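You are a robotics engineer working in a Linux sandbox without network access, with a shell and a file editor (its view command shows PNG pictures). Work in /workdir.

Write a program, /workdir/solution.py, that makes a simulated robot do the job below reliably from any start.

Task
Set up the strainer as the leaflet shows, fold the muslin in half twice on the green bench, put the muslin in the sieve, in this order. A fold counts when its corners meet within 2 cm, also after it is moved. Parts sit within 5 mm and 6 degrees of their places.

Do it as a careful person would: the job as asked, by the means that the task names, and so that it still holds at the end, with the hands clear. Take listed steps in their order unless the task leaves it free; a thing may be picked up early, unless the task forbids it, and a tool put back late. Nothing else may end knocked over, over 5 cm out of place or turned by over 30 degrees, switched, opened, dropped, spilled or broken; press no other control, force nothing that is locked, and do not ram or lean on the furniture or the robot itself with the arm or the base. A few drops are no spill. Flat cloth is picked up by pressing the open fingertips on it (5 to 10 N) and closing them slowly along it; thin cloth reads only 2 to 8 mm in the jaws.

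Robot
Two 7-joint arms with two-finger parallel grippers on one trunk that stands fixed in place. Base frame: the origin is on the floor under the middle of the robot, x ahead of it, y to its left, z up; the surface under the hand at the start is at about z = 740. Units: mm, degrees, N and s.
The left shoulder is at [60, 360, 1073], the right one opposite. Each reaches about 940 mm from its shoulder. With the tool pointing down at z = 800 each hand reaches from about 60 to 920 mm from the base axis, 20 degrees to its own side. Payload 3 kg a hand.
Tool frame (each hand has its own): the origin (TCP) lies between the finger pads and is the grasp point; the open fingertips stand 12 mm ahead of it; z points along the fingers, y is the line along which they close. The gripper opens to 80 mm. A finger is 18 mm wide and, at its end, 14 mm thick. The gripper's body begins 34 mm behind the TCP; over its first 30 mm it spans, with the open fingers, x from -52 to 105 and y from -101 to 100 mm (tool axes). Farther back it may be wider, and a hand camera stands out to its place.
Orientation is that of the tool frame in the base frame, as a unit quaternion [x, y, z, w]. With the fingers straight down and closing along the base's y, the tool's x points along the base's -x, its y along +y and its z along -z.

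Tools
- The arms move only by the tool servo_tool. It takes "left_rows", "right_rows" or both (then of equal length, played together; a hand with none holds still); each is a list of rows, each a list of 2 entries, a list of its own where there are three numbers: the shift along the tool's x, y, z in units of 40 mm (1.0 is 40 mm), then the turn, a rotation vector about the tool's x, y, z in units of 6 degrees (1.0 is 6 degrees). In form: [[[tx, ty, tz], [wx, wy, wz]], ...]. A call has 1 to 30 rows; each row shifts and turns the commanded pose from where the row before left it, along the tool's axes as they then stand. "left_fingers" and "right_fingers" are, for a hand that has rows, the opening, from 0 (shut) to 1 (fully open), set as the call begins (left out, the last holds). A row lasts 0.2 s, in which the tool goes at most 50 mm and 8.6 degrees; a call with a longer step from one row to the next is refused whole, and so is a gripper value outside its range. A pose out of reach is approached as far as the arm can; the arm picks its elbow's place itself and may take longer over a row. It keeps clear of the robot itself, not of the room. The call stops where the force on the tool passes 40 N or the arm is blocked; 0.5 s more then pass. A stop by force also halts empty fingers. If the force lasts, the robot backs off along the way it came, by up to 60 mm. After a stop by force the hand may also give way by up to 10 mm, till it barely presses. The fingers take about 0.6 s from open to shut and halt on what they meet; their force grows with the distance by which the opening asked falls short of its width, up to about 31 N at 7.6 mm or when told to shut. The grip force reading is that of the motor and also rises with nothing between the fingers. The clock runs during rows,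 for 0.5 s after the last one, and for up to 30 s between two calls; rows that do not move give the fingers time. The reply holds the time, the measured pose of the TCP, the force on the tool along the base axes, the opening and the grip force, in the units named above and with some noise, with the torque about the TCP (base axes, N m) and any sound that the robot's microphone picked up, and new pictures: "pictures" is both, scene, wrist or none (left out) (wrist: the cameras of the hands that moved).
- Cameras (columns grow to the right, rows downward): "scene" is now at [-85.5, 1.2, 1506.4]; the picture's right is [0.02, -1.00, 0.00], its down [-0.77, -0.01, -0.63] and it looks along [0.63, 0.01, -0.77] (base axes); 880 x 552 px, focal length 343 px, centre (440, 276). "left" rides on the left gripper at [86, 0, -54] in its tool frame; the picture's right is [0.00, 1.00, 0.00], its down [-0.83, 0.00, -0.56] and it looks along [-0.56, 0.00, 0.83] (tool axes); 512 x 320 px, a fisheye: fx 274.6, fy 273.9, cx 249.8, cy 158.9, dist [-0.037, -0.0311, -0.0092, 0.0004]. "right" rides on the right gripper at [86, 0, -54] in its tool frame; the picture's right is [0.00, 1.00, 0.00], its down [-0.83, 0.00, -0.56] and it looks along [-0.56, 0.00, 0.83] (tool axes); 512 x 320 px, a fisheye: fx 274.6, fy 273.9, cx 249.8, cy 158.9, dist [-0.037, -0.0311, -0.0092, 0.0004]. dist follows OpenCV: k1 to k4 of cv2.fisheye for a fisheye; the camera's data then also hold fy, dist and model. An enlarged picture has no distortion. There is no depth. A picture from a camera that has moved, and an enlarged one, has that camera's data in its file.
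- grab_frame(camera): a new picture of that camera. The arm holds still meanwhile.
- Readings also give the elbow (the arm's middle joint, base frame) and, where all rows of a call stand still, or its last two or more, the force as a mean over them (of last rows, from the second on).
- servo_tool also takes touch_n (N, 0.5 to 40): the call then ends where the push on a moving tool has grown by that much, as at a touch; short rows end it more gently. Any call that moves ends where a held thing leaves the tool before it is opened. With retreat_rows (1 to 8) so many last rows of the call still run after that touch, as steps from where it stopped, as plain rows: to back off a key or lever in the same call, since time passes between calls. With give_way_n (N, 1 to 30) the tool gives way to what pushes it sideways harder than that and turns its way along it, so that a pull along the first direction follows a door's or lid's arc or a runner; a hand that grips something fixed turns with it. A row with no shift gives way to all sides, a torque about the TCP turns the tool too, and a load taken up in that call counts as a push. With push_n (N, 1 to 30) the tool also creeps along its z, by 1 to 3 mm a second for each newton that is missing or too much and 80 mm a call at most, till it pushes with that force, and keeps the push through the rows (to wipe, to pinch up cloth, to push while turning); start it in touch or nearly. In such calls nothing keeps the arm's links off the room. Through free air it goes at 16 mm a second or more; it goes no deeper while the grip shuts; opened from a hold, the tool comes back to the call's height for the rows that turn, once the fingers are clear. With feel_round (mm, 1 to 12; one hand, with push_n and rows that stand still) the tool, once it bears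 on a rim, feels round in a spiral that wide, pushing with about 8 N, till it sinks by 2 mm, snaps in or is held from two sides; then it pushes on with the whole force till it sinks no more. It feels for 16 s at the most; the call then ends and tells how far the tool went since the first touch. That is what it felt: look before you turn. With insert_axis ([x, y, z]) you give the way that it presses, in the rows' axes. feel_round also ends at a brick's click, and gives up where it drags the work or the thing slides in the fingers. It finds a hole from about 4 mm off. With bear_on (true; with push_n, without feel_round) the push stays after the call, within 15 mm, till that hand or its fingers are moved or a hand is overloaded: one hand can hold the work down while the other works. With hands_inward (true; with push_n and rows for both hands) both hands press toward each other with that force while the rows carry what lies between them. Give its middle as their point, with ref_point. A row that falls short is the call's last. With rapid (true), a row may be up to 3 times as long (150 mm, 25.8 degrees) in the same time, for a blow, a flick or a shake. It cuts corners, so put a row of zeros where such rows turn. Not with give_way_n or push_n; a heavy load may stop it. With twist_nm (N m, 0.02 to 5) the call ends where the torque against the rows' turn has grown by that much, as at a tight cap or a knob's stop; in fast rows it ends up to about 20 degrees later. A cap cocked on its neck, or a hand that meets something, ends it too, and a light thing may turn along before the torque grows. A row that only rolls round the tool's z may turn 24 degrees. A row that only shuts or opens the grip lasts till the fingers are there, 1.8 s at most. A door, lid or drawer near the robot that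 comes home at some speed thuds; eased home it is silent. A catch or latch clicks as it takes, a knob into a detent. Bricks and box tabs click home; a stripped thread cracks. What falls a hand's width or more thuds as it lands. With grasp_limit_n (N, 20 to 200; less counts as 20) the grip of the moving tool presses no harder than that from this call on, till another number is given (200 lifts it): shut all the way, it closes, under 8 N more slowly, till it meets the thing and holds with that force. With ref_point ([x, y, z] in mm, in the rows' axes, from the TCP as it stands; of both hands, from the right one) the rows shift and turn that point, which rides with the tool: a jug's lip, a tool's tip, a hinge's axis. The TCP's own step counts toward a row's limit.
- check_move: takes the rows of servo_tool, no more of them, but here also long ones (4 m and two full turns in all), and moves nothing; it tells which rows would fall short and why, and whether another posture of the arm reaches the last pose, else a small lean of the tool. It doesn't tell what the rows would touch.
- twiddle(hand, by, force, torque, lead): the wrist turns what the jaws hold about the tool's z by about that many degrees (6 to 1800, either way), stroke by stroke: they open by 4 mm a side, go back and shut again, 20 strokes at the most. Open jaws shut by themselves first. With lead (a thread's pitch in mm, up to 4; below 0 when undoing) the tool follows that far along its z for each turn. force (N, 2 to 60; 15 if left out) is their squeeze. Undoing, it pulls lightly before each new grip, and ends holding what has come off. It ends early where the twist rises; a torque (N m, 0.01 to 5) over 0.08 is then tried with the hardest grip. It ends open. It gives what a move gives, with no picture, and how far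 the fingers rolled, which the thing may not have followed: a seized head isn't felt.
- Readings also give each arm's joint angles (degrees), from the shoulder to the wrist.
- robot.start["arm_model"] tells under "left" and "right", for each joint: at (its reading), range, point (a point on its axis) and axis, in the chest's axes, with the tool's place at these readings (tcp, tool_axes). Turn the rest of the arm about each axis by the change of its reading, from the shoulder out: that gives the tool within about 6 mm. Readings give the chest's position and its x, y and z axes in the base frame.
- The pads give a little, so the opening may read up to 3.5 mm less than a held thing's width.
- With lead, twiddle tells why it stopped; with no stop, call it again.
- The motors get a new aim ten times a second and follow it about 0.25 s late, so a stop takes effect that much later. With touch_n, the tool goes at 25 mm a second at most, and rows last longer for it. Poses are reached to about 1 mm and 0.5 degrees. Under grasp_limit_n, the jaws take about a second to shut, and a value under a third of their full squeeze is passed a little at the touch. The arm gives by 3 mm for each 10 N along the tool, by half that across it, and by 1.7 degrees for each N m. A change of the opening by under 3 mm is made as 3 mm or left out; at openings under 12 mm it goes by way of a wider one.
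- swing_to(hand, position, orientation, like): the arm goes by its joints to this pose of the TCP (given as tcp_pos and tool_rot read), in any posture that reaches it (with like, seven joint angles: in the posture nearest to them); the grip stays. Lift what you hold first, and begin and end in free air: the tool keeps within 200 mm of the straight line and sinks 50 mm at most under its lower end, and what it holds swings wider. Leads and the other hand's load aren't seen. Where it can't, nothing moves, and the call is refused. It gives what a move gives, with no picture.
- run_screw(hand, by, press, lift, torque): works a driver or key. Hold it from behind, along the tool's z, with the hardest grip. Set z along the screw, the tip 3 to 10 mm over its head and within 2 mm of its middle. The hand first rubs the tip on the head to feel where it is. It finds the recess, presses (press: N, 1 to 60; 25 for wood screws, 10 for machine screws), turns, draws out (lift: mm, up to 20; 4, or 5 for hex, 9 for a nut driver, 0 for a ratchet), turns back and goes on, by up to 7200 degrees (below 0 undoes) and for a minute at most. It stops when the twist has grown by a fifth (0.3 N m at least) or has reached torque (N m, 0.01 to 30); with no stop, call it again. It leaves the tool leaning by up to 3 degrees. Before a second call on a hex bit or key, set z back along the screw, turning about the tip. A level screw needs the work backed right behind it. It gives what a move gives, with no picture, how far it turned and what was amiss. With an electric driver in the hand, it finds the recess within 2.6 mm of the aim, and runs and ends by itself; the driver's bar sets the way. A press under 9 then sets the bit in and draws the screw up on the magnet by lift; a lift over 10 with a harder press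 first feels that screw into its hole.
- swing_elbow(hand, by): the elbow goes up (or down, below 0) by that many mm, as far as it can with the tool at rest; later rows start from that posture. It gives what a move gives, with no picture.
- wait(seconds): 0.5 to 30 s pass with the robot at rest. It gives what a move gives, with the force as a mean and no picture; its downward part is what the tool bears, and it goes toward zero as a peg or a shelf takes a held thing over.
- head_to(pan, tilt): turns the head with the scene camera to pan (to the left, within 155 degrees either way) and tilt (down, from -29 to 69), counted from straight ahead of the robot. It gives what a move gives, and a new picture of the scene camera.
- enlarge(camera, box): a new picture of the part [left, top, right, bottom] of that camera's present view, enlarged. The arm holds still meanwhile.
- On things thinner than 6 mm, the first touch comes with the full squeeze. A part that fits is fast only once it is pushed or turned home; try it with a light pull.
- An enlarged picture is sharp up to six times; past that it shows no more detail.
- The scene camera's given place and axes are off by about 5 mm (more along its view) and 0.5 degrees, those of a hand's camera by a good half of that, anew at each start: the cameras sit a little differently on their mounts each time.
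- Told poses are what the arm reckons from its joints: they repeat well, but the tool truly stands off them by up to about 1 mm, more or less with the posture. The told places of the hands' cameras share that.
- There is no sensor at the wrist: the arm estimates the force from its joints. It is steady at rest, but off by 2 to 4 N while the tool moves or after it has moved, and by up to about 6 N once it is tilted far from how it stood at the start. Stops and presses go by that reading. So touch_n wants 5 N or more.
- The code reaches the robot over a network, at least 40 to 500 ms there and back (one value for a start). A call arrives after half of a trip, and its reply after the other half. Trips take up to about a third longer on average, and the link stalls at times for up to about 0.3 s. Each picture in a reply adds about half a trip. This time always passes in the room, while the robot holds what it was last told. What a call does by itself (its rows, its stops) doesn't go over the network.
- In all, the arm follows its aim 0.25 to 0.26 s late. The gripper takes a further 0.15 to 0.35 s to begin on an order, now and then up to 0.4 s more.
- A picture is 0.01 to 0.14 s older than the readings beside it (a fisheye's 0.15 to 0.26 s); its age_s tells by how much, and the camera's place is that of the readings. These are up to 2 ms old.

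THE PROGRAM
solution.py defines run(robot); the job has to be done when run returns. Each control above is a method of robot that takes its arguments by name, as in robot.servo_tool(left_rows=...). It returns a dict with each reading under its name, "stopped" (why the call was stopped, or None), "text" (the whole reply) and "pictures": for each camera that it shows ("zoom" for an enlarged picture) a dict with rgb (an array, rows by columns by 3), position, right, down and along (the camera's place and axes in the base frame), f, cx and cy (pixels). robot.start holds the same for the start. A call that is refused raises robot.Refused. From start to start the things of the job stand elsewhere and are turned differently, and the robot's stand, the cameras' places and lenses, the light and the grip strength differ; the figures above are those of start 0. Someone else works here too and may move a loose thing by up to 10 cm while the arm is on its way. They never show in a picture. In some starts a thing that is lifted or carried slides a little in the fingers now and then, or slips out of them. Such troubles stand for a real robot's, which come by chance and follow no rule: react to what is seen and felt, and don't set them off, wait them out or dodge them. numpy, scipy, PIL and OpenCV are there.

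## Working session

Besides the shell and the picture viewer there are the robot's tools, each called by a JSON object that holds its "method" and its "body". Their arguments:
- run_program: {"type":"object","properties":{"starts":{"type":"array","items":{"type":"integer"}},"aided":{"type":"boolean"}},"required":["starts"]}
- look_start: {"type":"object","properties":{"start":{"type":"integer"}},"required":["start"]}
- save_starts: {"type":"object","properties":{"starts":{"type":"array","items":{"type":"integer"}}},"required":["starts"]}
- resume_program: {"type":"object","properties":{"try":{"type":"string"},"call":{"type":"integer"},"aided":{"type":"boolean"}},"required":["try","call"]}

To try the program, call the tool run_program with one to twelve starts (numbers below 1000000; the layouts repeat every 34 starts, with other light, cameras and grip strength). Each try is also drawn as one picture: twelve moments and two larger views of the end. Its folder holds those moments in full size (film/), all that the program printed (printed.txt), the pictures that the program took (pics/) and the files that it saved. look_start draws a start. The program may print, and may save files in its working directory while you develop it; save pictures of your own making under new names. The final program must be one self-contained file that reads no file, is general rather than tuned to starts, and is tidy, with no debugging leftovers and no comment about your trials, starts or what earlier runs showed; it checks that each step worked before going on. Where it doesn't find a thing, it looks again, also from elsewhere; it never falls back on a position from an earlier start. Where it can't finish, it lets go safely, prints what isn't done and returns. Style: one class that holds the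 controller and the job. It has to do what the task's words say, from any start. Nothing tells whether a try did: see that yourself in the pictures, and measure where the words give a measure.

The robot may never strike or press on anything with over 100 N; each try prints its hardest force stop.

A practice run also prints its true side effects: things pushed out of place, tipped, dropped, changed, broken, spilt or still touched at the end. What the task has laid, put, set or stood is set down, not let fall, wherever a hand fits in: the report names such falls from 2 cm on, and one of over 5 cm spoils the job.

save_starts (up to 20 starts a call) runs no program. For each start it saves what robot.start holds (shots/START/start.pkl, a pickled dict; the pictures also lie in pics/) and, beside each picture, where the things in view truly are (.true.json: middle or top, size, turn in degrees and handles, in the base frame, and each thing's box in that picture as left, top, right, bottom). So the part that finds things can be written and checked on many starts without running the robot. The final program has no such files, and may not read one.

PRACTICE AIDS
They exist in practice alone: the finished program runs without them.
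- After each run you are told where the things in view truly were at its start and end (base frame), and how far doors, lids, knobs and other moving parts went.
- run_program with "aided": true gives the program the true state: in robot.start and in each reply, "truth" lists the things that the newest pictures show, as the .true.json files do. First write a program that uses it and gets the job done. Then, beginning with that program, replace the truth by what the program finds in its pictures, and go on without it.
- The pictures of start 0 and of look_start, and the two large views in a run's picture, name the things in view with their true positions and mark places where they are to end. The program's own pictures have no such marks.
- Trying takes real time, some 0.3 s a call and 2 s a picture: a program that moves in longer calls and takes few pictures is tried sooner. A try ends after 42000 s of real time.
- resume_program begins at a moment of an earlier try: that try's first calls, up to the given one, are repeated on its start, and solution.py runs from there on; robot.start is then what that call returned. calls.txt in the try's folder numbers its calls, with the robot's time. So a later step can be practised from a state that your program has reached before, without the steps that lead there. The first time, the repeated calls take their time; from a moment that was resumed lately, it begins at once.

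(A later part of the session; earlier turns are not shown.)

{"method": "run_program", "body": {"starts": [7176,7177,7178,7179,7180,7181,7182,7183,7184,7185]}}

```text
start 7176: the program ran to its end; ended at 601 s after 344 calls; force stops 0; side effects: none; picture: runs/150_start7176/film.png
truly, at the start (base frame, mm): straining tub middle [615.0, -385.0, 777.0], turned -19.0 degrees; wooden bearer middle [444.0, 285.0, 759.0], turned 95.0 degrees; wooden bearer middle [385.0, -25.0, 759.0], turned -93.0 degrees; wooden bearer middle [391.0, -322.0, 759.0], turned -92.0 degrees; sieve middle [636.0, 266.0, 758.0], turned -85.0 degrees; muslin middle [579.0, -69.0, 740.0], its own corners [[400.0, 84.0, 741.0], [427.0, -238.0, 741.0], [750.0, -217.0, 741.0], [722.0, 105.0, 741.0]], 100% lying open; green bench top [670.0, -50.0, 740.0], turned -90.0 degrees; sieve top [636.0, 266.0, 744.0], turned -85.0 degrees
truly, at the end (base frame, mm): straining tub middle [615.0, -384.0, 777.0], turned -17.0 degrees; wooden bearer middle [615.0, -385.0, 814.0], turned -18.0 degrees; wooden bearer middle [593.0, -456.0, 814.0], turned 162.0 degrees; wooden bearer middle [637.0, -313.0, 814.0], turned -17.0 degrees; sieve middle [616.0, -386.0, 841.0], turned 163.0 degrees; muslin middle [627.0, -398.0, 831.0], its own corners [[663.0, -497.0, 830.0], [666.0, -493.0, 829.0], [664.0, -494.0, 829.0], [663.0, -494.0, 828.0]], 28% lying open; green bench top [670.0, -50.0, 740.0], turned -90.0 degrees; sieve top [616.0, -386.0, 827.0], turned -17.0 degrees
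Setback: stopped in row 14 (right hand): the held thing left the tool; the commanded pose is now the measured one
Setback: the tub is not where it was seen
The job is done.

start 7177: the program ran to its end; ended at 532 s after 300 calls; force stops 0; side effects: none; picture: runs/150_start7177/film.png
truly, at the start (base frame, mm): straining tub middle [687.0, -312.0, 777.0], turned 0.0 degrees; wooden bearer middle [439.0, 432.0, 759.0], turned 92.0 degrees; wooden bearer middle [394.0, 100.0, 759.0], turned -91.0 degrees; wooden bearer middle [468.0, -277.0, 759.0], turned -117.0 degrees; sieve middle [609.0, 371.0, 758.0], turned 2.0 degrees; muslin middle [617.0, 53.0, 750.0], its own corners [[467.0, 148.0, 741.0], [524.0, -87.0, 741.0], [734.0, -44.0, 741.0], [709.0, 202.0, 741.0]], 57% lying open; green bench top [720.0, 50.0, 740.0], turned -90.0 degrees; sieve top [609.0, 371.0, 744.0], turned 2.0 degrees
truly, at the end (base frame, mm): straining tub middle [688.0, -311.0, 777.0], turned 0.0 degrees; wooden bearer middle [687.0, -236.0, 814.0], turned -180.0 degrees; wooden bearer middle [688.0, -312.0, 814.0], turned -180.0 degrees; wooden bearer middle [689.0, -386.0, 814.0], turned -180.0 degrees; sieve middle [689.0, -312.0, 841.0], turned 1.0 degrees; muslin middle [709.0, -318.0, 831.0], its own corners [[773.0, -401.0, 830.0], [774.0, -398.0, 829.0], [767.0, -397.0, 828.0], [770.0, -397.0, 828.0]], 27% lying open; green bench top [720.0, 50.0, 740.0], turned -90.0 degrees; sieve top [689.0, -312.0, 827.0], turned 1.0 degrees
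Setback: stopped in row 3 (right hand): the held thing left the tool; the commanded pose is now the measured one
Setback: stopped in row 3 (right hand): the held thing left the tool; the commanded pose is now the measured one
The job is done.

start 7178: the program ran to its end; ended at 534 s after 296 calls; force stops 0; side effects: none; picture: runs/150_start7178/film.png
truly, at the start (base frame, mm): straining tub middle [641.0, -323.0, 777.0], turned -108.0 degrees; wooden bearer middle [436.0, 335.0, 759.0], turned -83.0 degrees; wooden bearer middle [413.0, 22.0, 759.0], turned -98.0 degrees; wooden bearer middle [433.0, -307.0, 759.0], turned 92.0 degrees; sieve middle [644.0, 362.0, 758.0], turned 53.0 degrees; muslin middle [664.0, 8.0, 740.0], its own corners [[470.0, 142.0, 741.0], [529.0, -175.0, 741.0], [847.0, -123.0, 741.0], [788.0, 195.0, 741.0]], 100% lying open; green bench top [720.0, 0.0, 740.0], turned -90.0 degrees; sieve top [644.0, 362.0, 744.0], turned 53.0 degrees
truly, at the end (base frame, mm): straining tub middle [642.0, -321.0, 777.0], turned -108.0 degrees; wooden bearer middle [571.0, -297.0, 814.0], turned -108.0 degrees; wooden bearer middle [642.0, -321.0, 814.0], turned -108.0 degrees; wooden bearer middle [713.0, -345.0, 814.0], turned -108.0 degrees; sieve middle [642.0, -321.0, 841.0], turned -18.0 degrees; muslin middle [658.0, -332.0, 831.0], its own corners [[692.0, -428.0, 830.0], [694.0, -424.0, 830.0], [698.0, -428.0, 829.0], [692.0, -427.0, 828.0]], 28% lying open; green bench top [720.0, 0.0, 740.0], turned -90.0 degrees; sieve top [642.0, -321.0, 827.0], turned -108.0 degrees
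Setback: the muslin is not in the jaws as it should be
The job is done.

start 7179: the program ran to its end; ended at 694 s after 372 calls; force stops 0; side effects: none; picture: runs/150_start7179/film.png
truly, at the start (base frame, mm): straining tub middle [642.0, -455.0, 777.0], turned -106.0 degrees; wooden bearer middle [400.0, 319.0, 759.0], turned 88.0 degrees; wooden bearer middle [382.0, -30.0, 759.0], turned -93.0 degrees; wooden bearer middle [427.0, -324.0, 759.0], turned -79.0 degrees; sieve middle [583.0, 252.0, 758.0], turned 167.0 degrees; muslin middle [567.0, -47.0, 750.0], its own corners [[417.0, 48.0, 741.0], [474.0, -187.0, 741.0], [684.0, -144.0, 741.0], [659.0, 102.0, 741.0]], 57% lying open; green bench top [670.0, -50.0, 740.0], turned -90.0 degrees; sieve top [583.0, 252.0, 744.0], turned 167.0 degrees; leaflet middle [904.0, -44.0, 873.0], turned -90.0 degrees
truly, at the end (base frame, mm): straining tub middle [641.0, -456.0, 777.0], turned -106.0 degrees; wooden bearer middle [640.0, -457.0, 814.0], turned 74.0 degrees; wooden bearer middle [569.0, -436.0, 814.0], turned 74.0 degrees; wooden bearer middle [713.0, -477.0, 814.0], turned 74.0 degrees; sieve middle [640.0, -456.0, 841.0], turned 164.0 degrees; muslin middle [657.0, -466.0, 831.0], its own corners [[693.0, -557.0, 830.0], [696.0, -557.0, 829.0], [700.0, -562.0, 828.0], [697.0, -562.0, 828.0]], 27% lying open; green bench top [670.0, -50.0, 740.0], turned -90.0 degrees; sieve top [640.0, -456.0, 827.0], turned -106.0 degrees
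Setback: stopped in row 18 (right hand): the held thing left the tool; the commanded pose is now the measured one
Setback: stopped in row 11 (right hand): the held thing left the tool; the commanded pose is now the measured one
The job is done.

start 7180: the program ran to its end; ended at 441 s after 245 calls; force stops 0; side effects: none; picture: runs/150_start7180/film.png
truly, at the start (base frame, mm): straining tub middle [636.0, -352.0, 777.0], turned 82.0 degrees; wooden bearer middle [385.0, 365.0, 759.0], turned 94.0 degrees; wooden bearer middle [385.0, -21.0, 759.0], turned -96.0 degrees; wooden bearer middle [432.0, -399.0, 759.0], turned 93.0 degrees; sieve middle [568.0, 367.0, 758.0], turned -92.0 degrees; muslin middle [550.0, 24.0, 740.0], its own corners [[362.0, 165.0, 741.0], [409.0, -151.0, 741.0], [729.0, -112.0, 741.0], [678.0, 208.0, 741.0]], 100% lying open; green bench top [670.0, 0.0, 740.0], turned -90.0 degrees; sieve top [568.0, 367.0, 744.0], turned -92.0 degrees; leaflet middle [873.0, 77.0, 873.0], turned -80.0 degrees
truly, at the end (base frame, mm): straining tub middle [636.0, -353.0, 777.0], turned 82.0 degrees; wooden bearer middle [636.0, -352.0, 814.0], turned 82.0 degrees; wooden bearer middle [561.0, -343.0, 814.0], turned -98.0 degrees; wooden bearer middle [710.0, -364.0, 814.0], turned 82.0 degrees; sieve middle [636.0, -354.0, 841.0], turned 172.0 degrees; muslin middle [637.0, -362.0, 831.0], its own corners [[688.0, -453.0, 830.0], [693.0, -451.0, 830.0], [700.0, -453.0, 829.0], [692.0, -449.0, 828.0]], 27% lying open; green bench top [670.0, 0.0, 740.0], turned -90.0 degrees; sieve top [636.0, -354.0, 827.0], turned 82.0 degrees
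The job is done.

start 7181: the program ran to its end; ended at 500 s after 266 calls; force stops 0; side effects: none; picture: runs/150_start7181/film.png
truly, at the start (base frame, mm): straining tub middle [584.0, -418.0, 777.0], turned 122.0 degrees; wooden bearer middle [442.0, 334.0, 759.0], turned -94.0 degrees; wooden bearer middle [443.0, -79.0, 759.0], turned -87.0 degrees; wooden bearer middle [623.0, -195.0, 759.0], turned 0.0 degrees; sieve middle [603.0, 350.0, 758.0], turned -90.0 degrees; muslin middle [617.0, 3.0, 750.0], its own corners [[467.0, 98.0, 741.0], [524.0, -136.0, 741.0], [734.0, -93.0, 741.0], [709.0, 152.0, 741.0]], 57% lying open; green bench top [720.0, 0.0, 740.0], turned -90.0 degrees; sieve top [603.0, 350.0, 744.0], turned -90.0 degrees; leaflet middle [944.0, 3.0, 873.0], turned -91.0 degrees
truly, at the end (base frame, mm): straining tub middle [583.0, -417.0, 777.0], turned 122.0 degrees; wooden bearer middle [520.0, -457.0, 814.0], turned 122.0 degrees; wooden bearer middle [583.0, -417.0, 814.0], turned 122.0 degrees; wooden bearer middle [647.0, -376.0, 814.0], turned -58.0 degrees; sieve middle [583.0, -418.0, 841.0], turned -58.0 degrees; muslin middle [592.0, -435.0, 832.0], its own corners [[557.0, -527.0, 833.0], [560.0, -527.0, 829.0], [557.0, -532.0, 828.0], [555.0, -530.0, 828.0]], 27% lying open; green bench top [720.0, 0.0, 740.0], turned -90.0 degrees; sieve top [583.0, -418.0, 827.0], turned 122.0 degrees
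Setback: the sieve is not where it was seen
The job is done.

start 7182: the program ran to its end; ended at 646 s after 375 calls; force stops 0; side effects: none; picture: runs/150_start7182/film.png
truly, at the start (base frame, mm): straining tub middle [562.0, -428.0, 777.0], turned 161.0 degrees; wooden bearer middle [338.0, 210.0, 759.0], turned -85.0 degrees; wooden bearer middle [321.0, -109.0, 759.0], turned -78.0 degrees; wooden bearer middle [312.0, -434.0, 759.0], turned -88.0 degrees; sieve middle [558.0, 233.0, 758.0], turned 116.0 degrees; muslin middle [573.0, -99.0, 740.0], its own corners [[391.0, 51.0, 741.0], [423.0, -270.0, 741.0], [745.0, -245.0, 741.0], [713.0, 77.0, 741.0]], 100% lying open; green bench top [620.0, -100.0, 740.0], turned -90.0 degrees; sieve top [558.0, 233.0, 744.0], turned 116.0 degrees; leaflet middle [853.0, -67.0, 873.0], turned -92.0 degrees
truly, at the end (base frame, mm): straining tub middle [563.0, -428.0, 777.0], turned 162.0 degrees; wooden bearer middle [586.0, -357.0, 814.0], turned 162.0 degrees; wooden bearer middle [563.0, -428.0, 814.0], turned 162.0 degrees; wooden bearer middle [539.0, -500.0, 814.0], turned -18.0 degrees; sieve middle [563.0, -428.0, 841.0], turned -18.0 degrees; muslin middle [554.0, -438.0, 831.0], its own corners [[456.0, -480.0, 830.0], [457.0, -479.0, 829.0], [460.0, -470.0, 829.0], [461.0, -470.0, 828.0]], 27% lying open; green bench top [620.0, -100.0, 740.0], turned -90.0 degrees; sieve top [563.0, -428.0, 827.0], turned 162.0 degrees
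Setback: stopped in row 2 (right hand): the held thing left the tool; the commanded pose is now the measured one
Setback: the muslin is not in the jaws as it should be
Setback: an arm fell short of its goal
The job is done.

start 7183: the program ran to its end; ended at 493 s after 253 calls; force stops 0; side effects: none; picture: runs/150_start7183/film.png
truly, at the start (base frame, mm): straining tub middle [756.0, -397.0, 777.0], turned 119.0 degrees; wooden bearer middle [452.0, 372.0, 759.0], turned -70.0 degrees; wooden bearer middle [436.0, -8.0, 759.0], turned -96.0 degrees; wooden bearer middle [499.0, -254.0, 759.0], turned -92.0 degrees; sieve middle [667.0, 384.0, 758.0], turned -167.0 degrees; muslin middle [635.0, -10.0, 740.0], its own corners [[459.0, 146.0, 741.0], [479.0, -174.0, 741.0], [802.0, -161.0, 741.0], [781.0, 161.0, 741.0]], 100% lying open; green bench top [720.0, 0.0, 740.0], turned -90.0 degrees; sieve top [667.0, 384.0, 744.0], turned -167.0 degrees; leaflet middle [926.0, 12.0, 873.0], turned -91.0 degrees
truly, at the end (base frame, mm): straining tub middle [756.0, -396.0, 777.0], turned 120.0 degrees; wooden bearer middle [692.0, -434.0, 814.0], turned 120.0 degrees; wooden bearer middle [821.0, -360.0, 814.0], turned 120.0 degrees; wooden bearer middle [757.0, -396.0, 814.0], turned 120.0 degrees; sieve middle [756.0, -397.0, 841.0], turned -151.0 degrees; muslin middle [751.0, -384.0, 831.0], its own corners [[789.0, -290.0, 830.0], [789.0, -291.0, 829.0], [787.0, -282.0, 828.0], [792.0, -288.0, 828.0]], 28% lying open; green bench top [720.0, 0.0, 740.0], turned -90.0 degrees; sieve top [756.0, -397.0, 827.0], turned 119.0 degrees
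The job is done.

start 7184: the program ran to its end; ended at 652 s after 332 calls; force stops 0; side effects: none; picture: runs/150_start7184/film.png
truly, at the start (base frame, mm): straining tub middle [751.0, -448.0, 777.0], turned 117.0 degrees; wooden bearer middle [489.0, 422.0, 759.0], turned 81.0 degrees; wooden bearer middle [438.0, -4.0, 759.0], turned -91.0 degrees; wooden bearer middle [518.0, -384.0, 759.0], turned 81.0 degrees; sieve middle [687.0, 338.0, 758.0], turned 10.0 degrees; muslin middle [667.0, 3.0, 750.0], its own corners [[517.0, 98.0, 741.0], [574.0, -136.0, 741.0], [784.0, -93.0, 741.0], [759.0, 152.0, 741.0]], 57% lying open; green bench top [770.0, 0.0, 740.0], turned -90.0 degrees; sieve top [687.0, 338.0, 744.0], turned 10.0 degrees; leaflet middle [938.0, -50.0, 873.0], turned -98.0 degrees
truly, at the end (base frame, mm): straining tub middle [751.0, -448.0, 777.0], turned 117.0 degrees; wooden bearer middle [685.0, -481.0, 814.0], turned -63.0 degrees; wooden bearer middle [751.0, -447.0, 814.0], turned 117.0 degrees; wooden bearer middle [818.0, -414.0, 814.0], turned -63.0 degrees; sieve middle [752.0, -448.0, 841.0], turned 27.0 degrees; muslin middle [748.0, -432.0, 831.0], its own corners [[795.0, -338.0, 831.0], [791.0, -337.0, 829.0], [792.0, -338.0, 828.0], [796.0, -343.0, 828.0]], 27% lying open; green bench top [770.0, 0.0, 740.0], turned -90.0 degrees; sieve top [752.0, -448.0, 827.0], turned 117.0 degrees
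Setback: the muslin is not in the jaws as it should be
Setback: the muslin is not in the jaws as it should be
The job is done.

start 7185: the program ran to its end; ended at 507 s after 259 calls; force stops 0; side effects: none; picture: runs/150_start7185/film.png
truly, at the start (base frame, mm): straining tub middle [671.0, -499.0, 777.0], turned 38.0 degrees; wooden bearer middle [419.0, 245.0, 759.0], turned -92.0 degrees; wooden bearer middle [439.0, -148.0, 759.0], turned -85.0 degrees; wooden bearer middle [391.0, -390.0, 759.0], turned -91.0 degrees; sieve middle [612.0, 247.0, 758.0], turned -8.0 degrees; muslin middle [617.0, -97.0, 750.0], its own corners [[467.0, -2.0, 741.0], [524.0, -236.0, 741.0], [734.0, -193.0, 741.0], [709.0, 52.0, 741.0]], 57% lying open; green bench top [720.0, -100.0, 740.0], turned -90.0 degrees; sieve top [612.0, 247.0, 744.0], turned -8.0 degrees
truly, at the end (base frame, mm): straining tub middle [671.0, -498.0, 777.0], turned 39.0 degrees; wooden bearer middle [624.0, -439.0, 814.0], turned -141.0 degrees; wooden bearer middle [671.0, -498.0, 814.0], turned -141.0 degrees; wooden bearer middle [717.0, -557.0, 814.0], turned -141.0 degrees; sieve middle [673.0, -499.0, 841.0], turned -51.0 degrees; muslin middle [675.0, -515.0, 831.0], its own corners [[647.0, -612.0, 831.0], [649.0, -611.0, 830.0], [650.0, -618.0, 829.0], [650.0, -616.0, 828.0]], 28% lying open; green bench top [720.0, -100.0, 740.0], turned -90.0 degrees; sieve top [673.0, -499.0, 827.0], turned 39.0 degrees
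Setback: the muslin is not in the jaws as it should be
The job is done.
```

```bash
cd /workdir && md5sum solution.py runs/150_start7185/solution.py runs/148_start7152/solution.py; diff dev/final_v1.py solution.py | grep -c '^[<>]'; cat runs/1{48,49,50}_*/printed.txt | sed -E 's/stopped in row [0-9]+ \([a-z]+ hand\): //' | sort | uniq -c | sort -rn; echo "tries with a slip: $(grep -l 'left the tool' runs/1{48,49,50}_*/printed.txt | wc -l)"; ls runs/150_start7185/film | tail -4; grep -n -i "trial\|debug\|earlier\|practice\|TODO" solution.py | grep -v "trials\? \?=\|trial)\|@ trial\|in trials\|trial @" ; python3 - <<'EOF'
import glob,cv2,numpy as np
ims=[]
for d in sorted(glob.glob('/workdir/runs/150_*')):
    im=cv2.imread(d+'/film.png')[620:920,60:620]; im=cv2.resize(im,None,fx=.72,fy=.72,interpolation=cv2.INTER_AREA)
    cv2.putText(im,d[-4:],(4,18),0,.6,(0,255,255),2); ims.append(im)
ims+= [ims[0]*0]*2
cv2.imwrite('/workdir/view/end.png',np.vstack([np.hstack(ims[i:i+3]) for i in range(0,12,3)]))
EOF
```

```text
3cb8ec88b41be62502cfcac60ad06866  solution.py
3cb8ec88b41be62502cfcac60ad06866  runs/150_start7185/solution.py
3cb8ec88b41be62502cfcac60ad06866  runs/148_start7152/solution.py
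11
     34 The job is done.
     15 Setback: the held thing left the tool; the commanded pose is now the measured one
      9 Setback: the muslin is not in the jaws as it should be
      2 Setback: the sieve is not where it was seen
      2 Setback: an arm fell short of its goal
      1 Setback: the tub is not where it was seen
      1 Setback: the bearer is not where it was seen
      1 Setback: the bearer is not square in the jaws
tries with a slip: 10
08_263s.png
09_330s.png
10_415s.png
11_507s.png
```

View /workdir/view/end.png

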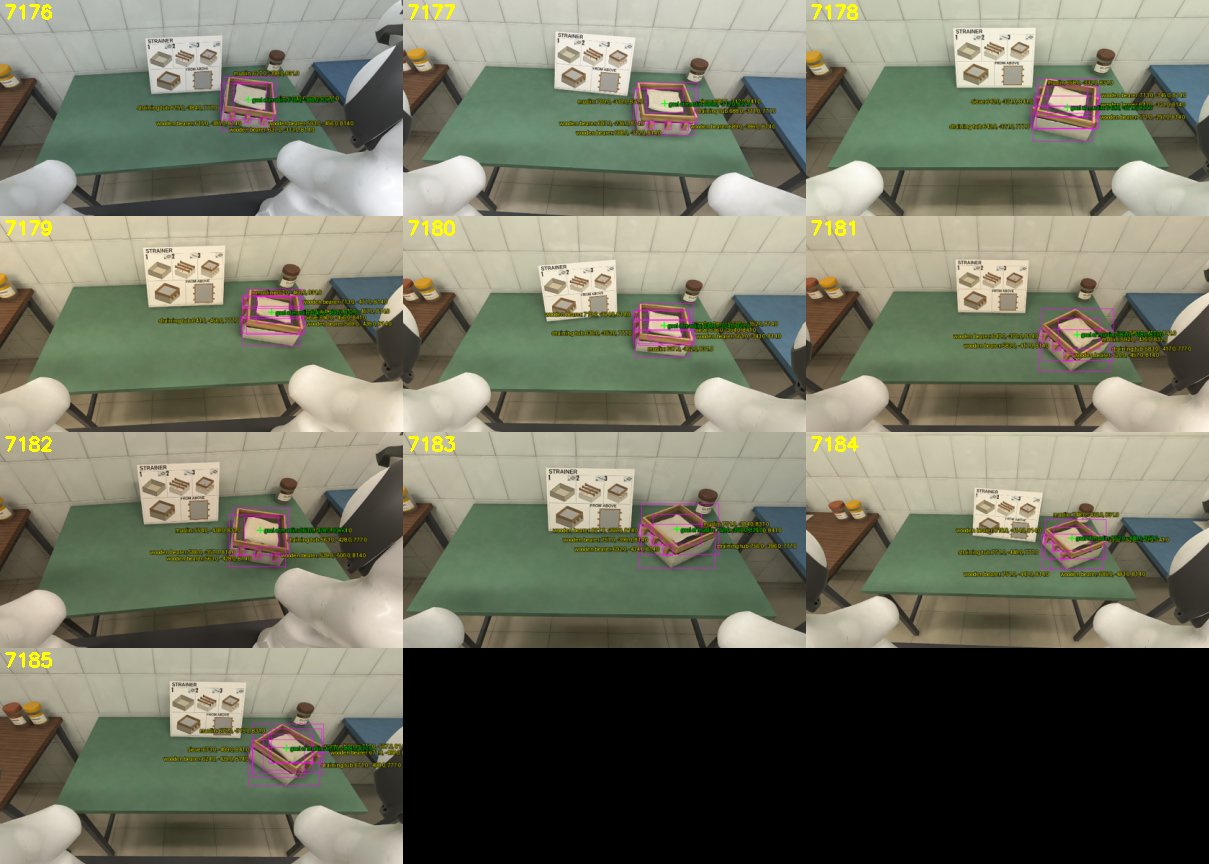

